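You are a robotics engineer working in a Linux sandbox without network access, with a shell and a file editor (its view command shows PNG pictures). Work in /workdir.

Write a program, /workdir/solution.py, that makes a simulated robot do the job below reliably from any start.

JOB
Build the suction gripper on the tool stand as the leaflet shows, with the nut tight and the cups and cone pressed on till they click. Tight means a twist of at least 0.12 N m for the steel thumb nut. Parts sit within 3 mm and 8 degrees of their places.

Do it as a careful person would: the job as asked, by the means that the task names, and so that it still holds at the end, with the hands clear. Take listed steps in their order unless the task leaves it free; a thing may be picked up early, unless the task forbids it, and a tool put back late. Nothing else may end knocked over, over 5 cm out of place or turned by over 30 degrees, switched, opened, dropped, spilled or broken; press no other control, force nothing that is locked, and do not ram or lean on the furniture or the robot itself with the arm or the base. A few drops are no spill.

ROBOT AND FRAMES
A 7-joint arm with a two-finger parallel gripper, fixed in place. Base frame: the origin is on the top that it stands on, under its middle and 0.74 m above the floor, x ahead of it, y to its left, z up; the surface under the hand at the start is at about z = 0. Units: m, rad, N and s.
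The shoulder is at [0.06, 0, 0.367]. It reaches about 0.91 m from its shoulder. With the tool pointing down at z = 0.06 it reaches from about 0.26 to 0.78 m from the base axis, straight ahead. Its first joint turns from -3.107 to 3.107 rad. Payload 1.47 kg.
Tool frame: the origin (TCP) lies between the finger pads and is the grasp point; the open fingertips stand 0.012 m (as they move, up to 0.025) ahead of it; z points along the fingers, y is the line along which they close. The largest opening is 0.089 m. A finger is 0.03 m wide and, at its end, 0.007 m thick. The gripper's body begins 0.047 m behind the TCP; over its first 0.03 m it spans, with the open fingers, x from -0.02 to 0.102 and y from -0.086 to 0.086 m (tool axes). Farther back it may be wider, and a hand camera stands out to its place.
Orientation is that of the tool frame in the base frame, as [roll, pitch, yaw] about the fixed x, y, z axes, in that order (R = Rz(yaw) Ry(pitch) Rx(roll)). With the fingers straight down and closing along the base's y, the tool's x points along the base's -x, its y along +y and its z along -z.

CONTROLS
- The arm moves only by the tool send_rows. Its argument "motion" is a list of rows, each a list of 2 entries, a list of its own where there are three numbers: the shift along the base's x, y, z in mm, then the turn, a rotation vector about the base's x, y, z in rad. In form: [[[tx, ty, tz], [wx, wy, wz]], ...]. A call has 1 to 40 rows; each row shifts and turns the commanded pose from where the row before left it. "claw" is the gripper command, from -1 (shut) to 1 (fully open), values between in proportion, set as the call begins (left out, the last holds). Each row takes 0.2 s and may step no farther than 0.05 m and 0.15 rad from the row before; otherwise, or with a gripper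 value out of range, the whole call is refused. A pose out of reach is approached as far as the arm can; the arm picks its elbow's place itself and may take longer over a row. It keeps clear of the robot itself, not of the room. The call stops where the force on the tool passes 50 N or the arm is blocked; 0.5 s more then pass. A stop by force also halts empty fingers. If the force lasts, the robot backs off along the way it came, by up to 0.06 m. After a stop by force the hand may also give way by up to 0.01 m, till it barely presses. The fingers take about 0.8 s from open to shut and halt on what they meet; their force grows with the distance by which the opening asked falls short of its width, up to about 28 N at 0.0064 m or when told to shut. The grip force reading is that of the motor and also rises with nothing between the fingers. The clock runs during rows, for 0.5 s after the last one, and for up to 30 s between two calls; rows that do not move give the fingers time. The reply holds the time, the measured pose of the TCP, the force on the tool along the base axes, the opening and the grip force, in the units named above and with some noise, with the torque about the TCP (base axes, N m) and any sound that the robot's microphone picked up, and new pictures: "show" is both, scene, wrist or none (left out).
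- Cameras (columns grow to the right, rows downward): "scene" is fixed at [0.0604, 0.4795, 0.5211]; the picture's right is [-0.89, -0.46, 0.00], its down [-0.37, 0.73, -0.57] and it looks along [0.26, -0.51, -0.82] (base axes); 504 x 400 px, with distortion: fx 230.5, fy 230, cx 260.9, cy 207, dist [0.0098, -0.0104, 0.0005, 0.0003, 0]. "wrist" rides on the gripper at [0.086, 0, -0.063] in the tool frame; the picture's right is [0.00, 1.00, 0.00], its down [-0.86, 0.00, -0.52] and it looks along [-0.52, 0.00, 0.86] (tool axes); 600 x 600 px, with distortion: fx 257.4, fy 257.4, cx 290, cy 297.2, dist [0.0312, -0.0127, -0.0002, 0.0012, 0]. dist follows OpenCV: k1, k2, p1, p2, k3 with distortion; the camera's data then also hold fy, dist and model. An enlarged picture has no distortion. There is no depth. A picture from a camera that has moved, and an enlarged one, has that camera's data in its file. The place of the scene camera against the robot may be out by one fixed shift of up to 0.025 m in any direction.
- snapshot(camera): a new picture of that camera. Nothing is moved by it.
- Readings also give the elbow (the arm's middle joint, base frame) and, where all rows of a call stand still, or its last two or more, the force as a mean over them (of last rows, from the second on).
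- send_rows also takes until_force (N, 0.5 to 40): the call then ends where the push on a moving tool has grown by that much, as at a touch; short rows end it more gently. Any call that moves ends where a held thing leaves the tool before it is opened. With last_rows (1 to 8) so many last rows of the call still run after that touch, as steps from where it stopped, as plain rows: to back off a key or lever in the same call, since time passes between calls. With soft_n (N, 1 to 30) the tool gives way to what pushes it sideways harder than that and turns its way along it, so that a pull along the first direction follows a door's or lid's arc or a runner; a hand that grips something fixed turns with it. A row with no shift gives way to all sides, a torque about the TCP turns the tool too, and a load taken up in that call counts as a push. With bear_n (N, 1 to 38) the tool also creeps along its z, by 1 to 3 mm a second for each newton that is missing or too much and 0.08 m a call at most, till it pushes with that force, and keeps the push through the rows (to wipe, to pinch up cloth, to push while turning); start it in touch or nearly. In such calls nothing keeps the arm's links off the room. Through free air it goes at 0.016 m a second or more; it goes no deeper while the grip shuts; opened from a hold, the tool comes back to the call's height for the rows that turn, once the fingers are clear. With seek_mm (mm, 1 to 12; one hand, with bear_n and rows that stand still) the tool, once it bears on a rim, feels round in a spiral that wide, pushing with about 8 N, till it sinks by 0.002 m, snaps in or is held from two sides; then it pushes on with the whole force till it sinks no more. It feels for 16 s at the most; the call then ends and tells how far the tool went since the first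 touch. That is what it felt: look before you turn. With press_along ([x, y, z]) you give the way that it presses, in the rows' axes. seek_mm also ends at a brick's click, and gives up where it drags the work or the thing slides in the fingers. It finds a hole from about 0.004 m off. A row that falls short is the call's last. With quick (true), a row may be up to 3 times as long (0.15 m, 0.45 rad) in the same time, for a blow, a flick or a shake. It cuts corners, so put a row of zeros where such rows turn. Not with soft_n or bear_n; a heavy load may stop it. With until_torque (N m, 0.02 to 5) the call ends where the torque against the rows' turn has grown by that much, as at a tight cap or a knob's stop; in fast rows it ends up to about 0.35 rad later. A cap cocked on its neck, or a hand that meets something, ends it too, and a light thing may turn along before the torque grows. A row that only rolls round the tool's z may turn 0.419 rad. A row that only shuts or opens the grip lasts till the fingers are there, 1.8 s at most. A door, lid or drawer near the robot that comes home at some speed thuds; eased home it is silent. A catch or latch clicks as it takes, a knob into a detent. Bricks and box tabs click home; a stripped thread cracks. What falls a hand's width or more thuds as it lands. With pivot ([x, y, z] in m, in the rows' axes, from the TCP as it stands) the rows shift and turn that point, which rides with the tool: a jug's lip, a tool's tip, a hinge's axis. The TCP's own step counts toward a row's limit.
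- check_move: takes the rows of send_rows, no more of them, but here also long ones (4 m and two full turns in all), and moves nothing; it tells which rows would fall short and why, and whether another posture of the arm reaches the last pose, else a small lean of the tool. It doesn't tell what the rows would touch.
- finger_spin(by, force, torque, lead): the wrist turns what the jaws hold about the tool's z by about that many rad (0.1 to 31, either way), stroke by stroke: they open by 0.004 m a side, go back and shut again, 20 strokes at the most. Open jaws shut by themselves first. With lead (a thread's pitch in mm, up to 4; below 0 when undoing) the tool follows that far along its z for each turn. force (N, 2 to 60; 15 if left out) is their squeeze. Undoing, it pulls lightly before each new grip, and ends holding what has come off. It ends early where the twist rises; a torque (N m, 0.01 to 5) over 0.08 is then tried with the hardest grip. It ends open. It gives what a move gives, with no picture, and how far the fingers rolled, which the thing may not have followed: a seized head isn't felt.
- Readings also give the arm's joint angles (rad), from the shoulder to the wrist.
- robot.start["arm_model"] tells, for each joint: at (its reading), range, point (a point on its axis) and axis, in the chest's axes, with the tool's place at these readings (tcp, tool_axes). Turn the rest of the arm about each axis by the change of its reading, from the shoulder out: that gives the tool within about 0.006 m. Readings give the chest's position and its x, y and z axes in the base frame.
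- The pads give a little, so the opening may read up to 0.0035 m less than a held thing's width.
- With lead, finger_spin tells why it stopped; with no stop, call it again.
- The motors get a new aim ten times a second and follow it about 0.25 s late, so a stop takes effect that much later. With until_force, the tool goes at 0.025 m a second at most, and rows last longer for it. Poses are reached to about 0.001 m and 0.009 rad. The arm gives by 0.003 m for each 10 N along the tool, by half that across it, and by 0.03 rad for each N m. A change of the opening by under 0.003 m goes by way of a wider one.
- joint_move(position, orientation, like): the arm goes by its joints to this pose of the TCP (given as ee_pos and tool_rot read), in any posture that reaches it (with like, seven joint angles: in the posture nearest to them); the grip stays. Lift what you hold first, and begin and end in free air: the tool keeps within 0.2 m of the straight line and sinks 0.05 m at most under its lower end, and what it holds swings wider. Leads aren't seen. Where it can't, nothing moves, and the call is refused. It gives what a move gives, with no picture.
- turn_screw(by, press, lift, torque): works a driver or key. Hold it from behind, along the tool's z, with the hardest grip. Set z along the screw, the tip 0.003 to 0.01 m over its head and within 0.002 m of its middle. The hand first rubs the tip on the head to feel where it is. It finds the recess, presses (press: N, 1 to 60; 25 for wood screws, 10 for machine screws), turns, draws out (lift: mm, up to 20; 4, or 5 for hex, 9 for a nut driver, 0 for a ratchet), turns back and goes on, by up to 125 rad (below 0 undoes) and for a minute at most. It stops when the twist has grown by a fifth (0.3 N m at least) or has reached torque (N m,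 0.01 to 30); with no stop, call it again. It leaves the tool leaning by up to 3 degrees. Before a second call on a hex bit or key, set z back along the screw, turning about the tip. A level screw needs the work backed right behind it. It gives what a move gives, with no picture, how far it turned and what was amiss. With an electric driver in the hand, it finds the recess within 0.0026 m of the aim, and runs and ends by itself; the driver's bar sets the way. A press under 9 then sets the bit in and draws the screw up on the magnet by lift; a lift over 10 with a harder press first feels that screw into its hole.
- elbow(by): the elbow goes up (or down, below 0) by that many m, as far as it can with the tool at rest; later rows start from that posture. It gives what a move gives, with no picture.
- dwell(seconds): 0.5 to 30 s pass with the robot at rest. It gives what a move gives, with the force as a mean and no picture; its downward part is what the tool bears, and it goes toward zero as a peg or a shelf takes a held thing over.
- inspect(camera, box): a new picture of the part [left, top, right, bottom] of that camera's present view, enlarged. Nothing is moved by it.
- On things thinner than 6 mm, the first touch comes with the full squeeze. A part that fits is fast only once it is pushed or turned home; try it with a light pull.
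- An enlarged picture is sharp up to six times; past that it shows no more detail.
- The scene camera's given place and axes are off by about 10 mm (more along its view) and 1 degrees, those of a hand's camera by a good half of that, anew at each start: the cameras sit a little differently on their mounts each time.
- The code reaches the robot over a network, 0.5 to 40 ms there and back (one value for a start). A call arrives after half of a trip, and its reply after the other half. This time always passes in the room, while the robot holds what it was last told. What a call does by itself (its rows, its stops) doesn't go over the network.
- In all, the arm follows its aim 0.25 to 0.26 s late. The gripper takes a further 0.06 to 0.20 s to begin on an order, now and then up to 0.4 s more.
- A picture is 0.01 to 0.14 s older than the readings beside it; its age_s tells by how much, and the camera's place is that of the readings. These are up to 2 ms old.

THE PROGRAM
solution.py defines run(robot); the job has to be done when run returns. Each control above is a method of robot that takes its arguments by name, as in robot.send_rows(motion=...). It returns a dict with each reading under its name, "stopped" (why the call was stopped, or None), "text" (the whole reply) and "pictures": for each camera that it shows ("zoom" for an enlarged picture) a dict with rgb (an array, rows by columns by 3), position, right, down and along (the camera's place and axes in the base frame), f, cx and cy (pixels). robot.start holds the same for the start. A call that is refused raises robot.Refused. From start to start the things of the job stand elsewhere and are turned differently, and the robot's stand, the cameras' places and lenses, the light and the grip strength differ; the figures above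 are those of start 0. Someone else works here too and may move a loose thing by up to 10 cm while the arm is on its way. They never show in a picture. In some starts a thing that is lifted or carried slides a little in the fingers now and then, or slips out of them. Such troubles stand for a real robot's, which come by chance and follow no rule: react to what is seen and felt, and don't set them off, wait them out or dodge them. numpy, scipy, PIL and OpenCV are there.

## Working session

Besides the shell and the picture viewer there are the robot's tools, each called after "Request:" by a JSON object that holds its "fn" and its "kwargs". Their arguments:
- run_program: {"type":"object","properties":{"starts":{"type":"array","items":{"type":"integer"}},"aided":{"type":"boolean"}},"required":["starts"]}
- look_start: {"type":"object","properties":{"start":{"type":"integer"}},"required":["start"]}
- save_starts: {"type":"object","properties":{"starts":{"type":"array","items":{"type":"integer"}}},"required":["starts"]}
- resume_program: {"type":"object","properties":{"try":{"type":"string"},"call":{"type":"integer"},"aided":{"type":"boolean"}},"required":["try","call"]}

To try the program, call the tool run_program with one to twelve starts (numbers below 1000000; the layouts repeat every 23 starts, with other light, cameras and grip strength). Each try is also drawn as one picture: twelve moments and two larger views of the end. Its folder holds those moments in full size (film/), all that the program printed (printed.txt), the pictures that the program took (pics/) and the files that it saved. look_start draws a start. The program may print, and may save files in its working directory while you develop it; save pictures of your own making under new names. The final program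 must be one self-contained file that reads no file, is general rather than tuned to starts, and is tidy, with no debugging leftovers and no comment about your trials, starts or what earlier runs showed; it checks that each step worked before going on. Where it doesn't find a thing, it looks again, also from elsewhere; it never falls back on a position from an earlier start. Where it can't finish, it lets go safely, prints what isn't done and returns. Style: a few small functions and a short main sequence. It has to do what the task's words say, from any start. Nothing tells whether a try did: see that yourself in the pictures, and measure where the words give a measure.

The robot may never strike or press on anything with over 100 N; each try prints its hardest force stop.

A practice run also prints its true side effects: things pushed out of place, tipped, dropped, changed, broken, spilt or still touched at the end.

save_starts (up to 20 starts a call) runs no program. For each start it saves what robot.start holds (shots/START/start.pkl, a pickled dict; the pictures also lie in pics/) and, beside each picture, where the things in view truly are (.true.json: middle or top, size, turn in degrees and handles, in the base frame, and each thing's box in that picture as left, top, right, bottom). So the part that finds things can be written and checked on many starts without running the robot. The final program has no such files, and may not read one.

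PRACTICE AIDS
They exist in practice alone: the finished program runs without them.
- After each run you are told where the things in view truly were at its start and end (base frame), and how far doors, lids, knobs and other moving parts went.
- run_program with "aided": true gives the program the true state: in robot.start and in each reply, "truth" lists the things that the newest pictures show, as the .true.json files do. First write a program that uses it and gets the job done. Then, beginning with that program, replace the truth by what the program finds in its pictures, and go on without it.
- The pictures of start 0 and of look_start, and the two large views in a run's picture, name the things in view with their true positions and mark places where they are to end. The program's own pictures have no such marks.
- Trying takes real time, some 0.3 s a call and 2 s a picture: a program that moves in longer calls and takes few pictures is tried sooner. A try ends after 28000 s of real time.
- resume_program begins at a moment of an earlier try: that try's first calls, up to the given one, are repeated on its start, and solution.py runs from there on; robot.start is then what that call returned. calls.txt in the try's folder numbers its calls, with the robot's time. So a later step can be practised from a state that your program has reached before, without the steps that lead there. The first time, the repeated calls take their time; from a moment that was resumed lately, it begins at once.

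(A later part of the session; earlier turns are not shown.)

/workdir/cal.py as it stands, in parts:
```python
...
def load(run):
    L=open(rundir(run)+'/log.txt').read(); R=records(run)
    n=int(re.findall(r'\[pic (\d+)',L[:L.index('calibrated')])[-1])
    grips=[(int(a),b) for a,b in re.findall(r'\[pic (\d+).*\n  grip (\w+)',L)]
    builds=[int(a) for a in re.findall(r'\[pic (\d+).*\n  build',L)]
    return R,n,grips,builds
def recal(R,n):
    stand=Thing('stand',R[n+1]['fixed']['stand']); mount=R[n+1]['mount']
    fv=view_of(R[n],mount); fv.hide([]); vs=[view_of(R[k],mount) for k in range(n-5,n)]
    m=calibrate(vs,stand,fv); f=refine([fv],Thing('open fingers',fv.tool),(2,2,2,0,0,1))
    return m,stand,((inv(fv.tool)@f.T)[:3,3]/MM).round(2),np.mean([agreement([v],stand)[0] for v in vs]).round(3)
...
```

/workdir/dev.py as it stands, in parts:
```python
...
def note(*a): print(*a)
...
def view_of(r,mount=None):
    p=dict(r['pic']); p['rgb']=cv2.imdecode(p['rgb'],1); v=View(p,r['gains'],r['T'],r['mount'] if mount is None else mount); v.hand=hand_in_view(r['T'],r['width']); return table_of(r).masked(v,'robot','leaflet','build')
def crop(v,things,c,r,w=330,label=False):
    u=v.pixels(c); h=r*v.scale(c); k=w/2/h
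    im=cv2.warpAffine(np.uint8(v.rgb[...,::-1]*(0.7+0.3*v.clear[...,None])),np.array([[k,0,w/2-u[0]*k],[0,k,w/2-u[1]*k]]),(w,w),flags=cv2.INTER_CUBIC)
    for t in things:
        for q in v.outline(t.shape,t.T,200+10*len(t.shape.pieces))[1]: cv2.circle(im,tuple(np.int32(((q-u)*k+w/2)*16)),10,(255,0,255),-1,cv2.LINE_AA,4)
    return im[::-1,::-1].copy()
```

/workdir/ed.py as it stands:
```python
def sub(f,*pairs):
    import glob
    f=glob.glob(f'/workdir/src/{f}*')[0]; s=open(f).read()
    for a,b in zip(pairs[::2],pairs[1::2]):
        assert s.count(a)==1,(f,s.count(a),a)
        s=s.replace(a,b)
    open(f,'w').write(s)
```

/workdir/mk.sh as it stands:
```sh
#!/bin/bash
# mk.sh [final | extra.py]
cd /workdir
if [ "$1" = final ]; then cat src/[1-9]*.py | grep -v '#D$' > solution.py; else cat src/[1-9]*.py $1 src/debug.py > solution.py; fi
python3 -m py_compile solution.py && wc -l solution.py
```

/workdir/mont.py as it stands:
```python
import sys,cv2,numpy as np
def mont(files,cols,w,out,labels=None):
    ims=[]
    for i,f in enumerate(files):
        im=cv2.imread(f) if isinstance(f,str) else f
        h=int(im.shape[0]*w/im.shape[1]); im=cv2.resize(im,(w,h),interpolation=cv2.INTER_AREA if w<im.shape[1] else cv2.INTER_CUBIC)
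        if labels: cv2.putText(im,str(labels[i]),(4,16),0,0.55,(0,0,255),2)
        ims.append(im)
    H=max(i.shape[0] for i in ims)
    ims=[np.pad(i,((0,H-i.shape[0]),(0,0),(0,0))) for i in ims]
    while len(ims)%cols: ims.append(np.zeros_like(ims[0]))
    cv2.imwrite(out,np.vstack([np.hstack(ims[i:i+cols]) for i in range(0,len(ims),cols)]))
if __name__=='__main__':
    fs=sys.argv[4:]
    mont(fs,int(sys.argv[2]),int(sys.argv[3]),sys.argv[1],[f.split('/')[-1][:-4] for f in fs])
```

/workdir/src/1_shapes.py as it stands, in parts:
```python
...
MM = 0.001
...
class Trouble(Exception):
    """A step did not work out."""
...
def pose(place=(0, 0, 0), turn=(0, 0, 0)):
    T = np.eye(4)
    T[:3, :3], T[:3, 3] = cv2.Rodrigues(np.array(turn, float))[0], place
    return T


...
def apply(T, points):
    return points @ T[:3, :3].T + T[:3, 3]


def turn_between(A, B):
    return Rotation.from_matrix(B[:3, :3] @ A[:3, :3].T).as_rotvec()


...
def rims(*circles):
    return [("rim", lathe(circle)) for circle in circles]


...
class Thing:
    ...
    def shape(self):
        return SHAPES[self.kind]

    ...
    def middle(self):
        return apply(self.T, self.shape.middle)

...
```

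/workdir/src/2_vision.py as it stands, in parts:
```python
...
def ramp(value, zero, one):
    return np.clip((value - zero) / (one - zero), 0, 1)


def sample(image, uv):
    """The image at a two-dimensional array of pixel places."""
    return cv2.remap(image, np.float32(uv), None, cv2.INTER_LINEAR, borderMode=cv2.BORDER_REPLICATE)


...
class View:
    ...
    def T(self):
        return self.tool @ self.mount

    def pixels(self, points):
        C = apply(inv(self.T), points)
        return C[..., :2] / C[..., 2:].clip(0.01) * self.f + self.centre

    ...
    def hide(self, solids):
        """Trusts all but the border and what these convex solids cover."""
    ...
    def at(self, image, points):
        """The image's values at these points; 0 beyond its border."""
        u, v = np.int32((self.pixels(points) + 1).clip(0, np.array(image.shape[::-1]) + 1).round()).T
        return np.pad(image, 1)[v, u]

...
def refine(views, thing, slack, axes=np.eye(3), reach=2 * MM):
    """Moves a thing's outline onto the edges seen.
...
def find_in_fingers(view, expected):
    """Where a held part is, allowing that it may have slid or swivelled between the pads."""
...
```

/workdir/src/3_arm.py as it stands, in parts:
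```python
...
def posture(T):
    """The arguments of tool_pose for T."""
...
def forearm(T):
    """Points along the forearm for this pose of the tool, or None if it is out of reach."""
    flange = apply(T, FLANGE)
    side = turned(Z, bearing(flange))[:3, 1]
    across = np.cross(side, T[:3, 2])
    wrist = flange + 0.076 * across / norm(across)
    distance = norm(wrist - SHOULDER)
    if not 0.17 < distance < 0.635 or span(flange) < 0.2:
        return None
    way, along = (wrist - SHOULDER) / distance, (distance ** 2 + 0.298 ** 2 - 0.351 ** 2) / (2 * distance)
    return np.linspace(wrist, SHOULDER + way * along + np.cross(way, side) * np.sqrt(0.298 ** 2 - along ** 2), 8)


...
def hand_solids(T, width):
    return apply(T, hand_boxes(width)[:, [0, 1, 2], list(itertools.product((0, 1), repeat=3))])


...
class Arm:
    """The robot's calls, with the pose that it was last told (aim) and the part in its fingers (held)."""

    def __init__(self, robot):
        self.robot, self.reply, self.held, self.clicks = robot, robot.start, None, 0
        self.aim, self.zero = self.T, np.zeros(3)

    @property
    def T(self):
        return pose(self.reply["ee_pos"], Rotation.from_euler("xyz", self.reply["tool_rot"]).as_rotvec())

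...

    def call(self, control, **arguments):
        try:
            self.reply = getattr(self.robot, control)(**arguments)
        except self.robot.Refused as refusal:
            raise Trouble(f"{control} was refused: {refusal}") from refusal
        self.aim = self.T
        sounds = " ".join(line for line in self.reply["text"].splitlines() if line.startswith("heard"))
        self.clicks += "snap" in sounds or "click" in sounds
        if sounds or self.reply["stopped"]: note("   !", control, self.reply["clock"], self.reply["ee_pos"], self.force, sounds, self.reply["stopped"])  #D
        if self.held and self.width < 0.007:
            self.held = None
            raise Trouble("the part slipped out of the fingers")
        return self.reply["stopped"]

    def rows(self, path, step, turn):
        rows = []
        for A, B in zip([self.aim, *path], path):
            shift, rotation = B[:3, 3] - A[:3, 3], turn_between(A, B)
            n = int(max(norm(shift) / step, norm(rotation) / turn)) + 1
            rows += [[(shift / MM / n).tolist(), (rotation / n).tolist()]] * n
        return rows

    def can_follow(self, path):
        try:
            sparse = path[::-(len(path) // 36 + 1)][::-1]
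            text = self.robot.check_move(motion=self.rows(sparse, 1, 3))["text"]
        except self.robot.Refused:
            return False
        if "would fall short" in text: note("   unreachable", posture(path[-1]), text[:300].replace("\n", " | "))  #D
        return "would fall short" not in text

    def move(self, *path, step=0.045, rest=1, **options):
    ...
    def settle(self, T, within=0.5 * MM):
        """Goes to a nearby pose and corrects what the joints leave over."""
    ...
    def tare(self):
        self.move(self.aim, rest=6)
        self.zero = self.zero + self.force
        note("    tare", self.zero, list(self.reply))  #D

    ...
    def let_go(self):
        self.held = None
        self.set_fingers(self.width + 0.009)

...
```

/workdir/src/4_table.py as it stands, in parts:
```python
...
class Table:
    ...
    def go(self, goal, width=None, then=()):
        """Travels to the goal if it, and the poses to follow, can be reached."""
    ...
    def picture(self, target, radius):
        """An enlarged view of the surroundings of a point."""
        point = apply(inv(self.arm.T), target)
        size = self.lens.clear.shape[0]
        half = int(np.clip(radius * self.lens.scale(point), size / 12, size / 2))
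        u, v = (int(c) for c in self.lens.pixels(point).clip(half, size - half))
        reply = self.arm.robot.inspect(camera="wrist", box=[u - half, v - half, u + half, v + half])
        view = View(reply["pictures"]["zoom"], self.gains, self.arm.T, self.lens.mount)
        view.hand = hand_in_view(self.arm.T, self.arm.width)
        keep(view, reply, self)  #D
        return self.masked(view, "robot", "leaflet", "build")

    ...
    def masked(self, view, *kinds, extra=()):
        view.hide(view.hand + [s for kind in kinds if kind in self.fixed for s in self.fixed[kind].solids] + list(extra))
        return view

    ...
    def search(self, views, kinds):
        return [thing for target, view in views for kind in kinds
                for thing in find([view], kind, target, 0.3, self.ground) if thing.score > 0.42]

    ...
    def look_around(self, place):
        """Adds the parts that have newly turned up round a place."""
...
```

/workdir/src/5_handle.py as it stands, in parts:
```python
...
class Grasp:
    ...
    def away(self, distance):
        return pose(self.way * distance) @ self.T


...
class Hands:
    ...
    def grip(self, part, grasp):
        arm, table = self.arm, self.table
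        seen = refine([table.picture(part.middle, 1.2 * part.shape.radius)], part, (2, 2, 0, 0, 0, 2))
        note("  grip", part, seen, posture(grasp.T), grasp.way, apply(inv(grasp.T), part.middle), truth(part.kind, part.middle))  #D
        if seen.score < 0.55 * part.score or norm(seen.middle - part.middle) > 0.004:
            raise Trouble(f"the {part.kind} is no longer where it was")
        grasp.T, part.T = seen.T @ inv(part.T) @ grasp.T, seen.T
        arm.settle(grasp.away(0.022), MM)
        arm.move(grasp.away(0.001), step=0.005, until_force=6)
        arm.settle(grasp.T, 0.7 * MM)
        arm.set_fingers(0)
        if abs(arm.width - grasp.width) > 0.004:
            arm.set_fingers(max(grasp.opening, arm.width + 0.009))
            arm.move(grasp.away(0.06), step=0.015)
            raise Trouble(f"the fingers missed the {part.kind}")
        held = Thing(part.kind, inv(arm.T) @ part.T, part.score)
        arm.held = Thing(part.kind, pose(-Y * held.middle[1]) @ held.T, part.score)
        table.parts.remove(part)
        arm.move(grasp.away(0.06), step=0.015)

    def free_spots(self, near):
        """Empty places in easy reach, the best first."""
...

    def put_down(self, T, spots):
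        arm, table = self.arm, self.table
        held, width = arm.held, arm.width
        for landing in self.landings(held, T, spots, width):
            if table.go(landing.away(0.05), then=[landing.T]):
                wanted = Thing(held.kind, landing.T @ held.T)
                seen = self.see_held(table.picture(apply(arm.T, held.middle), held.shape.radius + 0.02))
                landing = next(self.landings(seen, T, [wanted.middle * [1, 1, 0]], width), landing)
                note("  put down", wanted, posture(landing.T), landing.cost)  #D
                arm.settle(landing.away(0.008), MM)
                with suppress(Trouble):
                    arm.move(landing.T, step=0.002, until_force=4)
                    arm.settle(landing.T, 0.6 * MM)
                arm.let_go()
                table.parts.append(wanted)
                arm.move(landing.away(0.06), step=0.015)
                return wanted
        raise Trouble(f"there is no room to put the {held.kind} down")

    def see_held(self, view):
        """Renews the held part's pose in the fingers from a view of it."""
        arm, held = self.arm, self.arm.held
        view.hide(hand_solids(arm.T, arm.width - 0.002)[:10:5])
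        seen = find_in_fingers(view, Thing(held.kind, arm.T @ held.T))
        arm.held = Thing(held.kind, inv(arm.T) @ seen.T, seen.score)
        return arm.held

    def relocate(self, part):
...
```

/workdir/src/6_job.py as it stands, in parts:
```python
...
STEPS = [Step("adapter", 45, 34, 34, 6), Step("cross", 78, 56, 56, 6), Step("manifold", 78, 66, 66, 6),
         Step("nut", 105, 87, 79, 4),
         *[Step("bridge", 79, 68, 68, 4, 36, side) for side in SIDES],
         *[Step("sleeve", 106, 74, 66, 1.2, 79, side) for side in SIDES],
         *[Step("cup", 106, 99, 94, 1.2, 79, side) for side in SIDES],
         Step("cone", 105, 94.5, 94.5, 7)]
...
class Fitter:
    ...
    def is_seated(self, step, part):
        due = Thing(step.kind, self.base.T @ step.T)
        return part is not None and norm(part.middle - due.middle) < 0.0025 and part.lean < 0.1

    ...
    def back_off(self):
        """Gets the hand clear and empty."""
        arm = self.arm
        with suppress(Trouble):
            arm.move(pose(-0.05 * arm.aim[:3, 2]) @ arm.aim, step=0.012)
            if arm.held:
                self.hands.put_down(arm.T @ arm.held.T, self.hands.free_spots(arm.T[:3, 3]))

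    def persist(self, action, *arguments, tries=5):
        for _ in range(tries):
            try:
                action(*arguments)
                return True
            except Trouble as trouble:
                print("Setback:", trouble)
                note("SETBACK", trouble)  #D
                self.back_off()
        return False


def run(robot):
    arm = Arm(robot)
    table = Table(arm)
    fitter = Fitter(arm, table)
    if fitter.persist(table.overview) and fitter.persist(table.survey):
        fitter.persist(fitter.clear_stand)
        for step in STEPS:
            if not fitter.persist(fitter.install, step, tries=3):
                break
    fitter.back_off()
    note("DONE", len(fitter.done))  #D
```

```bash
cd /workdir && cat dev.py cal.py t2.py show.py ins.py jumps.py; ls runs | tail -20; diff src/2_vision.py src_v1/2_vision.py | head -80; grep -n "def see_held" -A22 solution.py
```

```text
import glob,pickle,time,sys,json
for f in sorted(glob.glob('/workdir/src/[1-9]*.py')): exec(compile(open(f).read(),f,'exec'))
from mont import mont
np.set_printoptions(precision=4,suppress=True,linewidth=180)
def overlay(v,things,label=True,k=1,flip=False):
    im=cv2.resize(np.uint8(v.rgb[...,::-1]*(0.6+0.4*v.clear[...,None])),None,fx=k,fy=k)
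    for t in things:
        if not v.shows(t.skin).any(): continue
        p,uv,n,c=v.outline(t.shape,t.T,200)
        for u in uv: cv2.circle(im,tuple(np.int32(((u+.5)*k-.5)*16)),10,(255,0,255),-1,cv2.LINE_AA,4)
        if label: cv2.putText(im,'%s%d %.2f'%(t.kind[:3],round(np.degrees(t.lean)),t.score),tuple(np.int32(v.pixels(t.middle)*k+[8,-12])),0,.45,(0,255,255),1,cv2.LINE_AA)
    return im
def note(*a): print(*a)
def keep(*a): pass
def truth(*a): pass
def off(t,e,axes):
    return t and '[%.1f %.1f %.1f | %.1f %.1f %.1f] %.2f' % (*((t.middle - e.middle) @ axes / MM), *np.degrees(turn_between(e.T, t.T) @ axes), t.score)
np.set_printoptions(legacy='1.25')
Thing.__repr__ = lambda t: '%s(%.1f %.1f %.1f y%.1f l%.1f s%.2f)' % (t.kind, *(t.middle * 1000), np.degrees(np.arctan2(t.T[1, 0], t.T[0, 0])), np.degrees(t.lean), t.score)
def rundir(s): return sorted(glob.glob(f'/workdir/runs/*_start{s}'))[-1] if isinstance(s,int) else glob.glob(f'/workdir/runs/{s}*')[0]
def records(s):
    f=open(rundir(s)+'/views.pkl','rb'); R={}
    while True:
        try: r=pickle.load(f); R[r['n']]=r
        except Exception: return R
def table_of(r):
    if r.get('build') and len(r['build'])!=len(getattr(SHAPES.get('build'),'pieces',())): SHAPES['build']=Shape(*r['build'])
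    t=Table.__new__(Table); t.fixed={k:Thing(k,T) for k,T in r['fixed'].items() if k in SHAPES}; t.parts=[Thing(*p) for p in r['parts']]; t.mat=r['mat']; t.wanted=r['wanted']; return t
def view_of(r,mount=None):
    p=dict(r['pic']); p['rgb']=cv2.imdecode(p['rgb'],1); v=View(p,r['gains'],r['T'],r['mount'] if mount is None else mount); v.hand=hand_in_view(r['T'],r['width']); return table_of(r).masked(v,'robot','leaflet','build')
def crop(v,things,c,r,w=330,label=False):
    u=v.pixels(c); h=r*v.scale(c); k=w/2/h
    im=cv2.warpAffine(np.uint8(v.rgb[...,::-1]*(0.7+0.3*v.clear[...,None])),np.array([[k,0,w/2-u[0]*k],[0,k,w/2-u[1]*k]]),(w,w),flags=cv2.INTER_CUBIC)
    for t in things:
        for q in v.outline(t.shape,t.T,200+10*len(t.shape.pieces))[1]: cv2.circle(im,tuple(np.int32(((q-u)*k+w/2)*16)),10,(255,0,255),-1,cv2.LINE_AA,4)
    return im[::-1,::-1].copy()
from dev import *
import re
def load(run):
    L=open(rundir(run)+'/log.txt').read(); R=records(run)
    n=int(re.findall(r'\[pic (\d+)',L[:L.index('calibrated')])[-1])
    grips=[(int(a),b) for a,b in re.findall(r'\[pic (\d+).*\n  grip (\w+)',L)]
    builds=[int(a) for a in re.findall(r'\[pic (\d+).*\n  build',L)]
    return R,n,grips,builds
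def recal(R,n):
    stand=Thing('stand',R[n+1]['fixed']['stand']); mount=R[n+1]['mount']
    fv=view_of(R[n],mount); fv.hide([]); vs=[view_of(R[k],mount) for k in range(n-5,n)]
    m=calibrate(vs,stand,fv); f=refine([fv],Thing('open fingers',fv.tool),(2,2,2,0,0,1))
    return m,stand,((inv(fv.tool)@f.T)[:3,3]/MM).round(2),np.mean([agreement([v],stand)[0] for v in vs]).round(3)
if __name__=='__main__':
  SHAPES['sleeve']=Shape(("brass", lathe((7.3,0),(8,.7),(8,25.3),(7.3,26))), *rims((4.1, 25), (4.1, 1)), rests=(0, 90))
  for x,tip in ((1,10.1),(0,11.5)):
    SHAPES["open fingers"]=Shape(*[("dark", block((14.25*k, 3.9*k, -20), (14.25*k, 3.9*k, tip), x=x, y=y*k)) for y in (-48.8, 48.8) for k in [1+(1-x)*.014]])
    for s in (3,1,5,17):
        R,n,grips,builds=load(s); m,stand,f,sc=recal(R,n); out={}
        for k,kind in grips:
            r=R[k]; v=view_of(r,m); p=min([Thing(*p) for p in r['parts'] if p[0]==kind],key=lambda p:norm(p.middle-r['T'][:3,3]))
            if p.lean>.05: continue
            p.T[2,3]=round(p.T[2,3],2)
            q=refine([v],refine([v],p,(3,3,0,0,0,3)),(9,9,9,0,0,3),reach=MM); out.setdefault(kind,[]).append((q.T-p.T)[2,3]/MM)
        zb=[]
        for k in builds[2::3]:
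            vs=[view_of(R[j],m) for j in (k-1,k)]
            for v in vs: v.hide(v.hand)
            b=refine(vs,Thing('build',R[k]['fixed']['build']),(3,3,3,0,0,2)); zb.append(b.T[2,3]/MM)
        print(x,s,stand,sc,f,{k:round(np.mean(v),1) for k,v in sorted(out.items())},'build z %.2f'%np.mean(zb))
from cal import *
import dev
rng=np.random.default_rng(0); res={}
for s in (3,1,5,17):
    R,n,grips,builds=load(s); m=recal(R,n)[0]; cnt={}
    for k,kind in grips:
        r=R.get(k+1)
        if not(r and r['held']): continue
        cnt[kind]=cnt.get(kind,0)+1
        if cnt[kind]>4: continue
        v=view_of(r,m); v.hide(hand_solids(r['T'],r['width']-0.002)[:10:5]); e=Thing(kind,r['T']@r['held'][1]); ax=r['T'][:3,:3]
        dev.note=lambda *a: 'SLID' in a and print(s,k+1,*a)
        t=find_in_fingers(v,e); dev.note=lambda *a:0
        for _ in range(2):
            d=rng.uniform(-1,1,3)*[6,6,.25]
            e2=Thing(kind,pose(t.middle+ax@[d[0],0,d[1]]*MM,ax[:,1]*d[2])@pose(-t.middle)@t.T); u=find_in_fingers(v,e2)
            res.setdefault(kind,[]).append([*((u.T-t.T)[:3,3]@ax/MM),np.degrees(turn_between(t.T,u.T)@ax[:,1]),t.score,u.score])
for k,a in res.items():
    a=np.array(a); print(k,len(a),'median',np.median(a,0).round(2),'max',abs(a[:,:4]).max(0).round(1),'min score',a[:,4].min().round(2),'bad',(abs(a[:,0])>1).sum())
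from dev import *
s=sys.argv[1]; R=records(int(s) if s.isdigit() else s); ims=[]
for k in sys.argv[2:]:
    r=R[int(k)]; v=view_of(r); im=np.uint8(v.rgb[::-1,::-1,::-1]).copy(); cv2.putText(im,k,(5,20),0,.6,(0,0,255),2); ims.append(im)
mont(ims,min(3,len(ims)),500,'view/a.png')
import sys,re,glob
for s in sys.argv[1:]:
  for d in sorted(glob.glob(f'runs/{s}')):
    print('==',d); line=''
    for l in open(d+'/log.txt'):
        if l.startswith('STEP'): print(line); line=re.search(r"'(\w+)'",l)[1][:6]+':'
        elif 'tare' in l: line+=' |'; first=True
        elif l.startswith('SETBACK'): line+=' '+l.strip()
        elif 'SLID' in l: line+=' SLID'
        elif 'snap' in l: line+=' SNAP'
        elif m:=re.match(r'      (press )?([\d.]+) (\[.*?\] )?\[(.*?)\]$',l):
            f=[float(x) for x in m[4].split()]; lat=(f[0]**2+f[1]**2)**.5
            if lat>.8 or abs(f[2])>.8: line+=f' {m[2]}({lat:.1f},{f[2]:.1f})'
    print(line)
from dev import *
for s in sys.argv[1:]:
    R=records(int(s) if s.isdigit() else s); known=[]
    print('==',s)
    for k,r in R.items():
        for t in r['truth']:
            c=np.array(t['centre'])
            if not any(n==t['name'] and norm(c-p)<0.004 for n,p in known):
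                known.append((t['name'],c))
                held=r['held'] and norm(c-r['T'][:3,3])<0.06
                if k>14 and not held: print(k,t['name'],c,t['yaw'],t['tilt'])
007_start3
008_start1
008_start11
008_start14
008_start5
009_start24
010_start3
011_start3
012_start3
013_start3
014_start1
015_start1
016_start1
016_start17
016_start3
016_start5
017_start1
017_start17
017_start3
017_start5
34,37c34,42
<     def __init__(self, picture, gains, tool, mount):
<         self.f, self.centre = picture["f"], np.array([picture["cx"], picture["cy"]]) - 0.5
<         self.tool, self.mount = tool, mount
<         self.rgb = blur(picture["rgb"] * gains, 0.8).clip(0, 255)
---
>     def __init__(self, picture, gains, mount):
>         rgb, self.f = picture["rgb"], picture["f"]
>         self.centre = np.array([picture["cx"], picture["cy"]]) - 0.5
>         if "dist" in picture:
>             K = np.array([[self.f, 0, self.centre[0]], [0, self.f, self.centre[1]], [0, 0, 1]])
>             rgb = cv2.undistort(rgb, K, np.array(picture["dist"]))
>         axes = Rotation.from_matrix(np.c_[picture["right"], picture["down"], picture["along"]])
>         self.given, self.mount = pose(picture["position"], axes.as_rotvec()), mount
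>         self.rgb = blur(rgb * gains, 0.8).clip(0, 255)
59c64
<         return self.tool @ self.mount
---
>         return self.given @ self.mount
159,164c164,168
< def calibrate(views, stand, finger_view):
<     """Finds how the camera truly sits on the tool, from views of the stand and one of the open fingers."""
<     fingers = Thing("open fingers", finger_view.tool)
<     for reach in np.geomspace(8 * MM, 0.3 * MM, 30):
<         H, g = np.diag([0.3] * 3 + [0.003] * 3 + [0.3] * 3 + [0.003]), np.zeros(10)
<         for view, thing in [(view, stand) for view in views] + [(finger_view, fingers)] * bool(reach < 2.5 * MM):
---
> def calibrate(views, thing):
>     """Finds how the camera truly sits on its mount, from views of one upright thing on the table."""
>     for reach in np.geomspace(8 * MM, 0.3 * MM, 24):
>         H, g = np.diag([0.3] * 3 + [0.003] * 3 + [0.3, 0.3, 0.003]), np.zeros(9)
>         for view in views:
166,168c170,172
<             own, free = ways @ view.T[:3, :3], (1, 1, 0, 1) if thing is stand else (0, 0, 1, 0)
<             J = np.c_[-own, np.cross(own, apply(inv(view.T), points)),
<                       np.c_[ways, np.cross(points - thing.middle, ways)[:, 2]] * free]
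---
>             own = ways @ view.T[:3, :3]
>             J = np.c_[-own, np.cross(own, apply(inv(view.T), points)), ways[:, :2],
>                       np.cross(points - thing.middle, ways)[:, 2]]
171,172c175,176
<         stand.T, fingers.T = pose([*step[6:8], 0]) @ stand.T @ turned(Z, step[9]), raised(fingers.T, step[8])
<         for view in [*views, finger_view]:
---
>         thing.T = pose([*step[6:8], 0]) @ thing.T @ turned(Z, step[8])
>         for view in views:
174c178
<     return finger_view.mount
---
>     return views[0].mount
215,216c219,220
<     for rest in shape.rests:
<         folds = shape.folds if abs(rest[2, 2]) > 0.99 else 1
---
>     for angle in shape.rests:
>         folds = shape.folds if angle % 180 == 0 else 1
218c222
<         poses = [shape.resting(turned(Z, yaw) @ rest) for yaw in yaws]
---
>         poses = [shape.resting(angle, yaw) for yaw in yaws]
242,267d245
< 
< 
< def find_in_fingers(view, expected):
<     """Where a held part is, allowing that it may have slid or swivelled between the pads."""
<     axes, roll, rough = view.tool[:3, :3], 3 if expected.kind == "cup" else 0.3, []
<     shifts = grid((0, 0), 0.014, 1.5 * MM)[:, [0, 2, 1]] @ axes.T
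<     for pitch in np.arange(-0.6, 0.61, 0.075):
<         T = pose(expected.middle, axes[:, 1] * pitch) @ pose(-expected.middle) @ expected.T
<         scores = match([view], expected.shape, T, shifts, 0.9 * MM)
<         rough.append(Thing(expected.kind, pose(shifts[scores.argmax()]) @ T, scores.max()))
<     firm = refine([view], expected, (2, 1, 0.3, roll, 0.3, 2), axes)
<     slid = max((refine([view], guess, (8, 1, 8, roll, 20, 2), axes, 1.5 * MM) for guess in [firm, *best_first(rough)[:7]]),
<                key=lambda thing: thing.score * thing.length ** 0.25)
<     seen = slid if slid.score > firm.score + 0.04 else firm
<     note("    held", expected, "firm", off(firm, expected, axes), "slid", off(slid, expected, axes), "SLID" * (seen is slid), "true", off(None, expected, axes))  #D
<     return seen
< 
< 
< def levelled(views, thing):
1117:    def see_held(self, view):
1118-        """Renews the held part's pose in the fingers from a view of it."""
1119-        arm, held = self.arm, self.arm.held
1120-        view.hide(view.hand[:10:5] if held.kind == "cup" else [])
1121-        roll = 3 if held.kind == "cup" else 0.2
1122-        axes, expected = arm.T[:3, :3], Thing(held.kind, arm.T @ held.T)
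1123-        firm = refine([view], expected, (2, 1, 0.3, roll, 0.3, 2), axes)
1124-        shifts = grid((0, 0), 0.016, 0.002)[:, [0, 2, 1]] @ axes.T
1125-        rough = []
1126-        for pitch in np.arange(-0.6, 0.61, 0.1):
1127-            T = pose(expected.middle, axes[:, 1] * pitch) @ pose(-expected.middle) @ expected.T
1128-            scores = match([view], held.shape, T, shifts, 1.2 * MM)
1129-            rough.append(Thing(held.kind, pose(shifts[scores.argmax()]) @ T, scores.max()))
1130-        slid = best_first(refine([view], guess, (5, 1, 5, roll, 10, 2), axes) for guess in [firm, *best_first(rough)[:4]])[0]
1131-        seen = slid if slid.score > firm.score + 0.07 else firm
1132-        note("    held", expected, "firm", off(firm, expected, axes), "slid", off(slid, expected, axes), "SLID" * (seen is slid), "true", off(None, expected, axes))  #D
1133-        arm.held = Thing(held.kind, inv(arm.T) @ seen.T, seen.score)
1134-        return arm.held
1135-
1136-    def relocate(self, part):
1137-        """Moves a part to a free place, more upright if that can be done. Returns it there, or None."""
1138-        spots = list(itertools.islice(self.free_spots(part.middle), 6))
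1139-        for turn in (righted, lambda part, grasp: part.T):
```

```bash
cd /workdir && cat > t10.py <<'E'
from cal import *
import dev
cases=[]
for s in (3,1,5,17):
    R,n,grips,builds=load(s); m=recal(R,n)[0]
    for k,kind in grips:
        for j in (1,2):
            r=R.get(k+j)
            if r and r['held']:
                r=dict(r); r['mount']=m; r['tag']=f'{s}:{k+j}'; cases.append(r)
pickle.dump(cases,open('held.pkl','wb')); print(len(cases))
ims=[];seen={}
for r in cases:
    kind=r['held'][0]; seen[kind]=seen.get(kind,0)+1
    if seen[kind] not in (2,4): continue
    v=view_of(r); v.hide(hand_solids(r['T'],r['width']-0.002)[:10:5]); e=Thing(kind,r['T']@r['held'][1])
    ims.append(crop(v,[e],e.middle,e.shape.radius+.015,360))
mont(ims,4,360,'view/a.png')
E
python3 t10.py
```

```text
136
```

View /workdir/view/a.png

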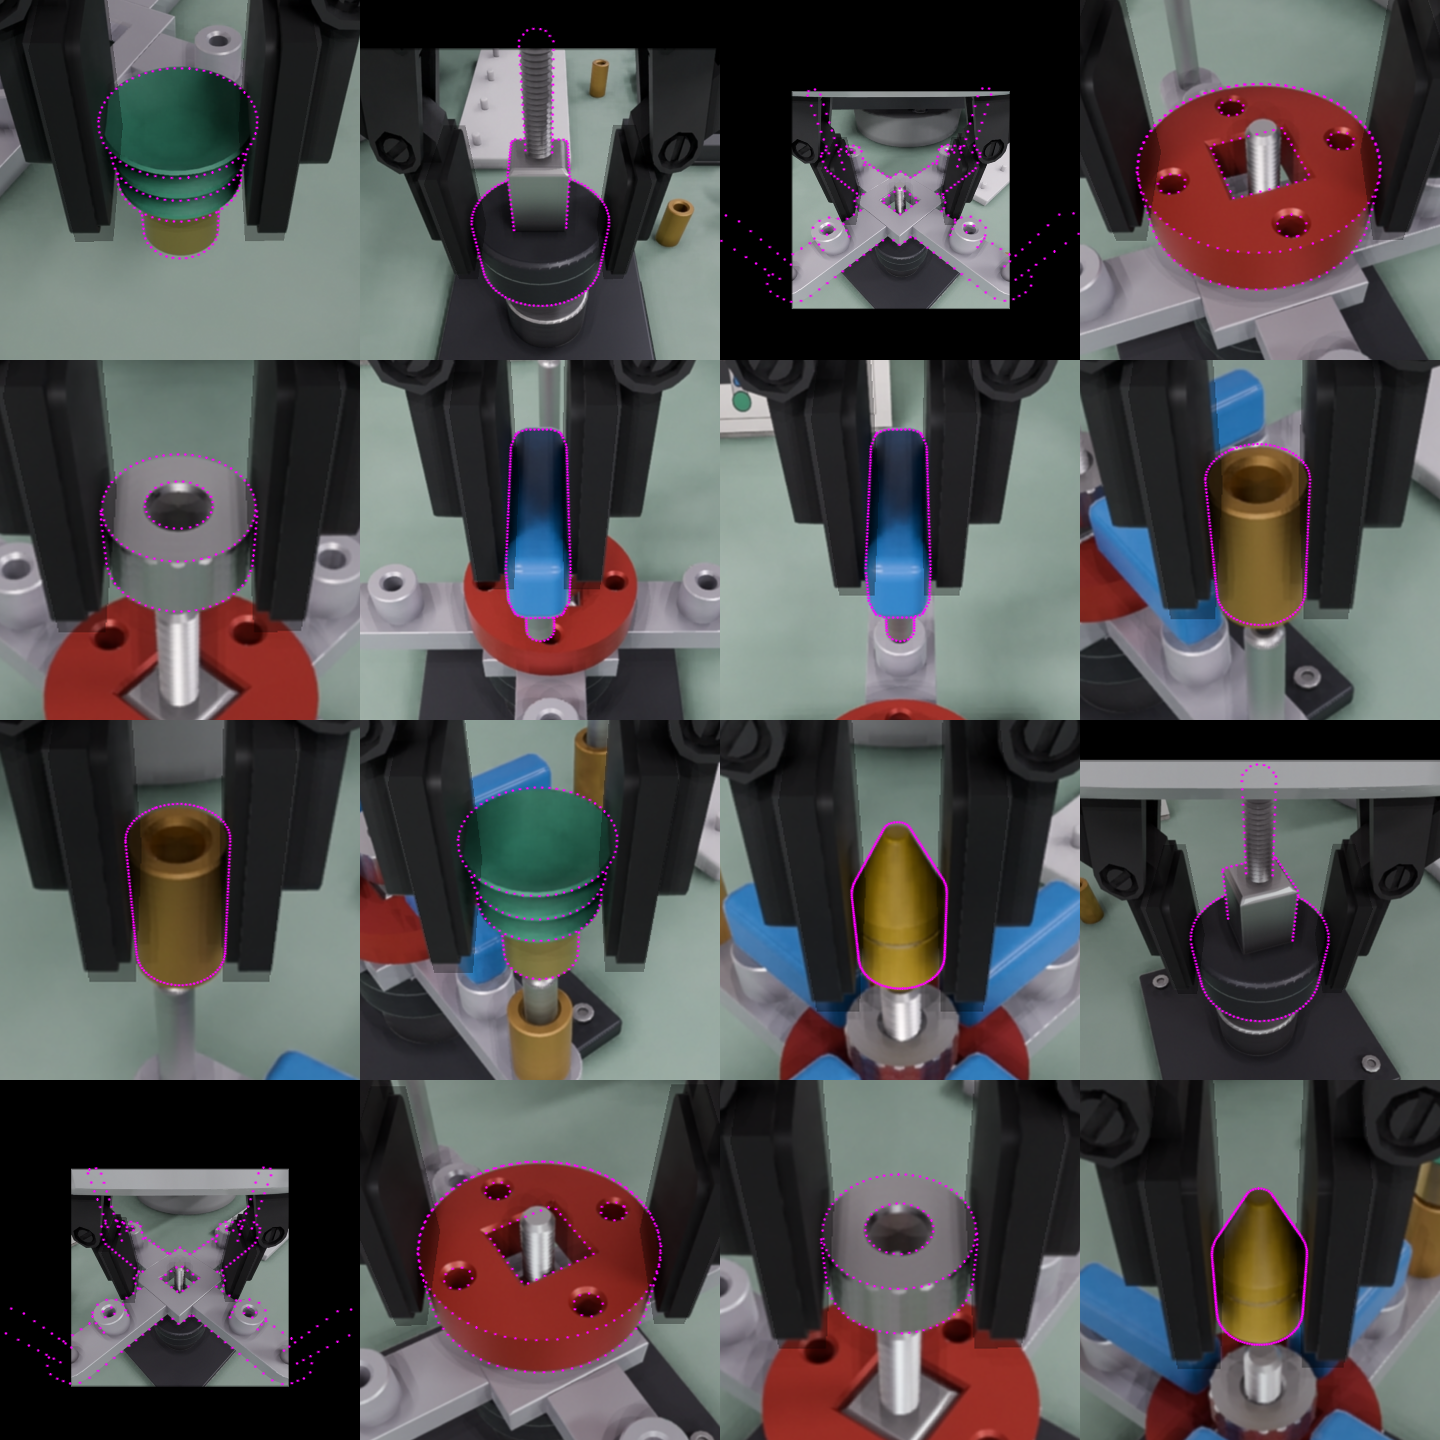

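```bash
cd /workdir && grep -h "    held" runs/01[4-7]*/log.txt | python3 -c "
import sys,re
for l in sys.stdin:
    m=re.search(r'true \[(.*?)\] tilt (\d+)',l)
    if not m: continue
    d=[float(x) for x in m[1].split()]
    if max(map(abs,d))>1.8 or int(m[2])>2 or 'SLID' in l: print(l.strip())
" | cut -c1-230 | head -60; grep -c "    held" runs/01[4-7]*/log.txt; grep -h -i "slid\|slip" runs/017*/printed.txt | head
```

```text
held sleeve(278.9 -419.8 59.1 y-152.5 l90.1 s0.00) firm [-0.6 -0.0 -0.1 | 0.0 -0.0 0.1] 0.71 slid [-0.7 -0.0 -0.0 | 0.0 -0.5 0.1] 0.71  true [-0.6 -0.5 0.3] tilt 90
held sleeve(381.4 -439.7 67.1 y92.6 l0.1 s0.00) firm [-0.4 -0.1 0.0 | 0.0 0.0 0.4] 0.73 slid [-0.9 -0.2 9.4 | -0.2 25.2 0.7] 0.73  true [-0.7 0.4 1.1] tilt 180
held sleeve(244.6 -341.4 132.7 y-11.7 l0.2 s0.00) firm [-0.2 -0.1 0.0 | 0.0 0.0 0.0] 0.73 slid [-0.8 -0.1 0.7 | 0.1 1.3 0.0] 0.74  true [-0.1 -0.5 -0.3] tilt 179
held sleeve(244.5 -342.5 126.3 y-11.8 l0.3 s0.00) firm [-0.0 -0.0 0.0 | 0.0 0.0 0.0] 0.74 slid [-1.2 0.0 1.3 | 0.0 2.0 -0.0] 0.76  true [0.2 0.7 0.3] tilt 179
held adapter(244.4 -312.7 100.1 y0.4 l0.5 s0.00) firm [0.0 0.0 -0.4 | 0.0 -0.0 0.5] 0.67 slid [0.3 -0.0 -1.3 | 0.0 1.3 0.1] 0.74 SLID true [0.3 0.4 0.1] tilt 0
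held bridge(378.6 -440.2 74.6 y69.5 l108.9 s0.00) firm [-0.5 -0.3 -0.0 | 0.0 -0.0 1.2] 0.47 slid [-0.0 -0.4 -0.9 | 0.0 -1.7 1.3] 0.47  true [0.2 -0.3 -0.5] tilt 109
held cup(439.9 -297.8 67.1 y11.1 l108.2 s0.00) firm [-0.4 -0.0 -0.1 | -0.0 -0.0 -0.0] 0.55 slid [0.1 -0.0 -0.9 | 0.0 -1.1 0.0] 0.59  true [-0.0 0.1 0.2] tilt 108
held adapter(359.8 -12.6 100.4 y45.4 l0.1 s0.00) firm [-0.3 0.1 -0.3 | 0.0 -0.0 0.2] 0.52 slid [-0.3 0.1 -1.1 | 0.0 1.6 0.0] 0.61 SLID true [-0.8 0.3 0.4] tilt 0
runs/014_start1/log.txt:0
runs/015_start1/log.txt:0
runs/016_start1/log.txt:17
runs/016_start17/log.txt:10
runs/016_start3/log.txt:9
runs/016_start5/log.txt:18
runs/017_start1/log.txt:42
runs/017_start17/log.txt:18
runs/017_start3/log.txt:37
runs/017_start5/log.txt:39
Setback: the part slipped out of the fingers
```

```bash
cd /workdir && python3 - <<'E'
from ed import sub
sub('1','*rims((4.25, 25.1), (4.25, 1.2)),','*rims((4.25, 25.3), (4.25, 1)),')
sub('5','view.hide(hand_solids(arm.T, arm.width - 0.002)[:10:5])','view.hide(view.hand[:10:5] if held.kind == "cup" else [])')
sub('2','np.arange(-0.6, 0.61, 0.075)','np.linspace(-0.4, 0.4, 11)')
E
cat > t11.py <<'E'
from dev import *
import dev
cases=pickle.load(open('held.pkl','rb'))
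for r in cases:
    if r['held'][0]=='bridge':
        v=view_of(r); e=Thing('bridge',r['T']@r['held'][1])
        pts=apply(e.T,np.array([[x,0,26.5] for x in (-17,-10,0,10,17)])*MM)
        print(r['tag'],[tuple(np.int32(sample(v.rgb,v.pixels(p)[None,None])[0,0])) for p in pts],v.at(v.colours['blue'],pts).round(1))
E
python3 t11.py | awk 'NR%3==0'
```

```text
3:71 [(38, 54, 79), (36, 44, 60), (26, 36, 53), (26, 76, 122), (36, 100, 156)] [1.  0.3 0.5 1.  1. ]
3:84 [(25, 97, 156), (12, 69, 117), (17, 23, 36), (27, 34, 48), (36, 70, 109)] [1.  1.  0.  0.2 1. ]
3:92 [(36, 70, 110), (25, 33, 49), (18, 24, 36), (11, 64, 108), (22, 93, 151)] [1.  0.3 0.  1.  1. ]
1:67 [(42, 108, 168), (32, 80, 130), (31, 42, 63), (38, 47, 65), (42, 56, 81)] [1.  1.  0.8 0.5 1. ]
1:80 [(17, 77, 127), (9, 46, 81), (16, 20, 32), (27, 32, 46), (37, 75, 118)] [1.  1.  0.  0.1 1. ]
1:88 [(16, 77, 128), (9, 44, 78), (17, 23, 33), (26, 36, 54), (37, 75, 119)] [1.  1.  0.  0.8 1. ]
5:80 [(33, 48, 71), (30, 38, 53), (23, 31, 46), (19, 55, 92), (26, 81, 131)] [1.  0.2 0.3 1.  1. ]
5:93 [(37, 64, 99), (40, 69, 104), (41, 72, 109), (37, 64, 98), (24, 47, 74)] [1. 1. 1. 1. 1.]
5:104 [(32, 70, 111), (26, 50, 79), (17, 24, 36), (7, 26, 48), (9, 58, 100)] [1. 1. 0. 1. 1.]
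17:63 [(38, 103, 160), (25, 72, 116), (27, 36, 52), (37, 45, 62), (39, 58, 86)] [1.  1.  0.4 0.3 1. ]
17:71 [(36, 100, 157), (23, 69, 112), (28, 37, 55), (35, 46, 64), (37, 58, 88)] [1.  1.  0.5 0.6 1. ]
17:84 [(58, 117, 170), (56, 116, 171), (98, 101, 115), (21, 21, 23), (9, 18, 29)] [1.  1.  0.1 0.  0. ]
```

```bash
cd /workdir && python3 - <<'E'
from ed import sub
sub('2','''        r, b = rgb[..., 0] - g, rgb[..., 2] - g
        c = {"green": ramp(r, -26, -36) * ramp(b, 6, -2), "blue": ramp(b, 12, 22) * ramp(r, 0, -10),''','''        r, b, lit = rgb[..., 0] - g, rgb[..., 2] - g, ramp(g, -25, 75)
        c = {"green": ramp(r, -26, -36) * ramp(b, 6, -2), "blue": ramp(b / lit, 12, 22) * ramp(r / lit, 0, -10),''')
E
cat > t2.py <<'E'
from dev import *
import dev
rng=np.random.default_rng(0); res={}; gain={}
cases=pickle.load(open('held.pkl','rb'))
for r in cases[int(sys.argv[1])::2]:
        kind=r['held'][0]
        if len(sys.argv)>2 and kind not in sys.argv[2:]: continue
        v=view_of(r); v.hide(v.hand[:10:5] if kind=='cup' else []); e=Thing(kind,r['T']@r['held'][1]); ax=r['T'][:3,:3]
        def nt(*a):
            gain.setdefault(kind,[]).append(float(a[5][-4:])-float(a[3][-4:]))
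            if 'SLID' in a: print(r['tag'],*a)
        dev.note=nt
        t=find_in_fingers(v,e); dev.note=lambda *a:0
        for _ in range(2):
            d=rng.uniform(-1,1,3)*[5,5,.2]*rng.choice([.3,1])
            e2=Thing(kind,pose(t.middle+ax@[d[0],0,d[1]]*MM,ax[:,1]*d[2])@pose(-t.middle)@t.T); u=find_in_fingers(v,e2)
            res.setdefault(kind,[]).append([*((u.T-t.T)[:3,3]@ax/MM),np.degrees(turn_between(t.T,u.T)@ax[:,1]),t.score,u.score])
for k,a in res.items():
    a=np.array(a); print(k,len(a),'rms',np.sqrt((a[:,:4]**2).mean(0)).round(2),'max',abs(a[:,:4]).max(0).round(1),'score',a[:,4].mean().round(2),a[:,4].min().round(2),'bad',(abs(a[:,0])>1).sum(),'gain',np.mean(gain[k]).round(3),np.max(gain[k]).round(2))
E
(python3 t2.py 0 > /tmp/a.txt & python3 t2.py 1 > /tmp/b.txt; wait; cat /tmp/a.txt /tmp/b.txt)
```

```text
1:102     held sleeve(166.6 -262.2 126.7 y-17.8 l0.1 s0.00) firm [0.4 0.0 0.2 | 0.0 -0.1 0.1] 0.70 slid [-0.9 0.0 1.7 | 0.1 0.2 0.0] 0.74 SLID true None
5:156     held cup(480.1 -197.7 65.3 y92.9 l0.1 s0.00) firm [-0.3 0.0 0.1 | -0.1 -0.0 -0.1] 0.88 slid [-0.8 0.0 0.8 | -0.2 0.2 -0.1] 0.92 SLID true None
17:36     held adapter(245.5 -312.3 87.3 y0.8 l0.4 s0.00) firm [-0.1 -0.1 0.4 | -0.0 0.0 -0.4] 0.67 slid [-0.8 0.0 1.2 | -0.0 -0.0 -0.1] 0.72 SLID true None
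cup 32 rms [0.66 0.04 0.71 0.86] max [1.  0.1 1.7 3.3] score 0.78 0.55 bad 0 gain 0.01 0.04
bridge 38 rms [1.41 0.05 1.12 1.89] max [4.5 0.1 2.9 6.1] score 0.71 0.56 bad 16 gain 0.013 0.03
adapter 8 rms [0.49 0.02 0.33 1.67] max [1.1 0.  0.8 2.5] score 0.66 0.59 bad 1 gain 0.025 0.05
cross 8 rms [0.2  0.01 0.29 0.37] max [0.3 0.  0.5 0.8] score 0.5 0.48 bad 0 gain 0.003 0.01
manifold 8 rms [0.37 0.03 0.35 0.2 ] max [0.5 0.1 0.5 0.4] score 0.87 0.86 bad 0 gain 0.015 0.02
nut 10 rms [0.67 0.05 0.62 0.54] max [1.4 0.1 1.1 1.3] score 0.74 0.66 bad 1 gain 0.008 0.02
sleeve 26 rms [0.68 0.04 0.92 1.22] max [1.3 0.1 2.2 4.8] score 0.73 0.68 bad 3 gain 0.015 0.04
cone 6 rms [0.96 0.04 1.28 1.8 ] max [1.5 0.1 2.  3.1] score 0.78 0.71 bad 3 gain 0.013 0.02
1:73     held bridge(209.0 -262.5 134.1 y-178.5 l0.2 s0.00) firm [-0.3 0.0 0.1 | 0.0 0.0 0.2] 0.78 slid [-1.9 0.0 2.1 | 0.0 -1.8 0.3] 0.82 SLID true None
1:101     held sleeve(166.7 -260.9 133.1 y-17.8 l0.1 s0.00) firm [0.4 -0.1 0.2 | 0.0 -0.1 0.1] 0.69 slid [-1.2 -0.0 2.0 | 0.1 0.5 0.0] 0.74 SLID true None
1:115     held sleeve(381.4 -439.7 67.5 y92.6 l0.1 s0.00) firm [-0.6 -0.1 0.1 | 0.0 0.1 0.4] 0.71 slid [-2.3 -0.1 2.1 | 0.0 -0.4 0.4] 0.75 SLID true None
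5:48     held adapter(360.3 -13.7 85.9 y45.4 l0.0 s0.00) firm [-0.1 0.1 0.4 | -0.0 0.0 -0.1] 0.51 slid [-1.0 -0.0 1.2 | -0.0 0.3 -0.2] 0.57 SLID true None
cup 36 rms [0.61 0.02 0.58 0.28] max [1.  0.  1.1 0.6] score 0.78 0.61 bad 0 gain 0.009 0.03
adapter 8 rms [0.42 0.03 0.25 1.59] max [0.8 0.1 0.5 2.9] score 0.68 0.57 bad 0 gain 0.02 0.06
cross 8 rms [0.34 0.03 0.38 0.28] max [0.9 0.1 1.  0.7] score 0.51 0.49 bad 0 gain 0.008 0.01
manifold 8 rms [0.21 0.01 0.2  0.34] max [0.3 0.  0.3 0.6] score 0.89 0.84 bad 0 gain 0.003 0.01
nut 8 rms [0.54 0.05 0.6  0.48] max [0.9 0.1 1.3 1.1] score 0.76 0.74 bad 0 gain 0.008 0.01
bridge 34 rms [1.28 0.09 1.18 1.53] max [3.4 0.4 4.3 3.9] score 0.71 0.56 bad 11 gain 0.011 0.04
sleeve 30 rms [0.63 0.03 0.82 0.91] max [1.2 0.1 1.6 3.3] score 0.73 0.6 bad 3 gain 0.017 0.05
cone 4 rms [0.99 0.05 1.55 3.49] max [1.4 0.1 2.4 5.9] score 0.81 0.79 bad 2 gain 0.01 0.01
```

```bash
cd /workdir && python3 - <<'E'
from ed import sub
sub('2','firm.score + 0.04','firm.score + 0.06')
sub('3','0.17 < distance','0.14 < distance',
'''    """The robot's calls, with the pose that it was last told (aim) and the part in its fingers (held)."""
''','''    """The robot's calls, with the pose last asked for (aim), the part in the fingers (held) and where one fell (lost)."""
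''',
'''        self.robot, self.reply, self.held, self.clicks = robot, robot.start, None, 0
        self.aim, self.zero = self.T, np.zeros(3)''','''        self.robot, self.reply, self.held, self.lost = robot, robot.start, None, None
        self.aim, self.zero, self.clicks = self.T, np.zeros(3), 0''',
'''    def call(self, control, **arguments):
        try:
            self.reply = getattr(self.robot, control)(**arguments)
        except self.robot.Refused as refusal:
            raise Trouble(f"{control} was refused: {refusal}") from refusal
''','''    def ask(self, control, **arguments):
        try:
            return getattr(self.robot, control)(**arguments)
        except self.robot.Refused as refusal:
            raise Trouble(f"{control} was refused: {refusal}") from refusal

    def call(self, control, **arguments):
        self.reply = self.ask(control, **arguments)
''',
'''            self.held = None
            raise Trouble("the part slipped''','''            self.held, self.lost = None, self.T[:3, 3]
            raise Trouble("the part slipped''',
'''        try:
            sparse = path[::-(len(path) // 36 + 1)][::-1]
            text = self.robot.check_move(motion=self.rows(sparse, 1, 3))["text"]
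        except self.robot.Refused:
''','''        try:
            sparse = path[::-(len(path) // 36 + 1)][::-1]
            text = self.ask("check_move", motion=self.rows(sparse, 1, 3))["text"]
        except Trouble:
''',
'''        note("    tare", self.zero, list(self.reply))  #D''','''        note("    tare", self.zero)  #D''')
sub('4','self.arm.robot.inspect(camera="wrist",','self.arm.ask("inspect", camera="wrist",')
sub('5','''        seen = refine([table.picture(part.middle, 1.2 * part.shape.radius)], part, (2, 2, 0, 0, 0, 2))
''','''        view = table.picture(part.middle, 1.2 * part.shape.radius)
        seen = refine([view if part.middle[2] < 0.06 else table.masked(view)], part, (2, 2, 0, 0, 0, 2))
''',
'''    def put_down(self, T, spots):
        arm, table = self.arm, self.table
        held, width = arm.held, arm.width
        for landing in self.landings(held, T, spots, width):
            if table.go(landing.away(0.05), then=[landing.T]):
                wanted = Thing(held.kind, landing.T @ held.T)
                seen = self.see_held(table.picture(apply(arm.T, held.middle), held.shape.radius + 0.02))
                landing = next(self.landings(seen, T, [wanted.middle * [1, 1, 0]], width), landing)
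                note("  put down", wanted, posture(landing.T), landing.cost)  #D
                arm.settle(landing.away(0.008), MM)
                with suppress(Trouble):
                    arm.move(landing.T, step=0.002, until_force=4)
                    arm.settle(landing.T, 0.6 * MM)
                arm.let_go()
                table.parts.append(wanted)
                arm.move(landing.away(0.06), step=0.015)
                return wanted
        raise Trouble(f"there is no room to put the {held.kind} down")
''','''    def put_down(self, T, spots):
        """Sets the held part down, leaning as at T, on the first spot that proves free. Returns it there."""
        arm, table = self.arm, self.table
        for spot in spots:
            landings = self.landings(arm.held, T, [spot], arm.width)
            landing = next((way for way in landings if table.go(way.away(0.05), then=[way.T])), None)
            if landing:
                held = self.see_held(table.picture(apply(arm.T, arm.held.middle), arm.held.shape.radius + 0.02))
                landing = next(self.landings(held, T, [spot], arm.width), landing)
                note("  put down", Thing(held.kind, landing.T @ held.T), posture(landing.T), landing.cost)  #D
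                if self.lower(landing):
                    arm.let_go()
                    table.parts.append(Thing(held.kind, landing.T @ held.T))
                arm.move(landing.away(0.06), step=0.015)
                if not arm.held:
                    return table.parts[-1]
        raise Trouble(f"there is no room to put the {arm.held.kind} down")

    def lower(self, landing):
        """Tells whether the held part came down to the table without meeting anything before."""
        with suppress(Trouble):
            self.arm.move(landing.away(0.012), step=0.005, until_force=4)
            self.arm.settle(landing.away(0.009), MM)
            self.arm.move(landing.T, step=0.002, until_force=4)
            self.arm.settle(landing.T, 0.6 * MM)
        return self.arm.T[2, 3] < landing.T[2, 3] + 0.008 or not self.arm.held
''')
sub('6','< 0.0025 and part.lean','< 0.003 and part.lean',
'''        """Gets the hand clear and empty."""
        arm = self.arm
        with suppress(Trouble):
            arm.move(pose(-0.05 * arm.aim[:3, 2]) @ arm.aim, step=0.012)
            if arm.held:
                self.hands.put_down(arm.T @ arm.held.T, self.hands.free_spots(arm.T[:3, 3]))

    def persist(self, action, *arguments, tries=5):
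        for _ in range(tries):
''','''        """Gets the hand clear and empty, and looks for a part that has fallen."""
        arm = self.arm
        with suppress(Trouble):
            arm.move(pose(-0.05 * arm.aim[:3, 2]) @ arm.aim, step=0.012)
        for _ in range(3):
            with suppress(Trouble):
                if arm.held:
                    self.hands.put_down(arm.T @ arm.held.T, self.hands.free_spots(arm.T[:3, 3]))
                if arm.lost is not None:
                    place, arm.lost = arm.lost, None
                    self.table.look_around(place)

    def persist(self, action, *arguments):
        """Tries an action again after setbacks. Tells whether it worked."""
        for _ in range(6):
''',
'''                self.back_off()
        return False
''','''            self.back_off()
            if self.arm.held:
                break
        return False
''',
'''            if not fitter.persist(fitter.install, step, tries=3):
                break
    fitter.back_off()
''','''            if not fitter.persist(fitter.install, step):
                break
    fitter.back_off()
    left = [step.kind for step in STEPS if step not in fitter.done]
    print("Not fitted: " + ", ".join(left) if left else "The suction gripper is built.")
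''')
E
./mk.sh; cat runs/017_start5/printed.txt; ls runs/017_start5; grep -n "slip\|left the" runs/017_start5/log.txt
```

```text
1471 solution.py
Setback: the part slipped out of the fingers
Setback: the cup's seat cannot be reached
Setback: the cup's seat cannot be reached
calls.txt
film
film.png
log.txt
pics
printed.txt
solution.py
views.pkl
595:   ! send_rows 1569.5 [0.5407, -0.0405, 0.0964] [1.07 0.49 0.54]  stopped in row 5: the held thing left the tool; the commanded pose is now the measured one
596:SETBACK the part slipped out of the fingers
```

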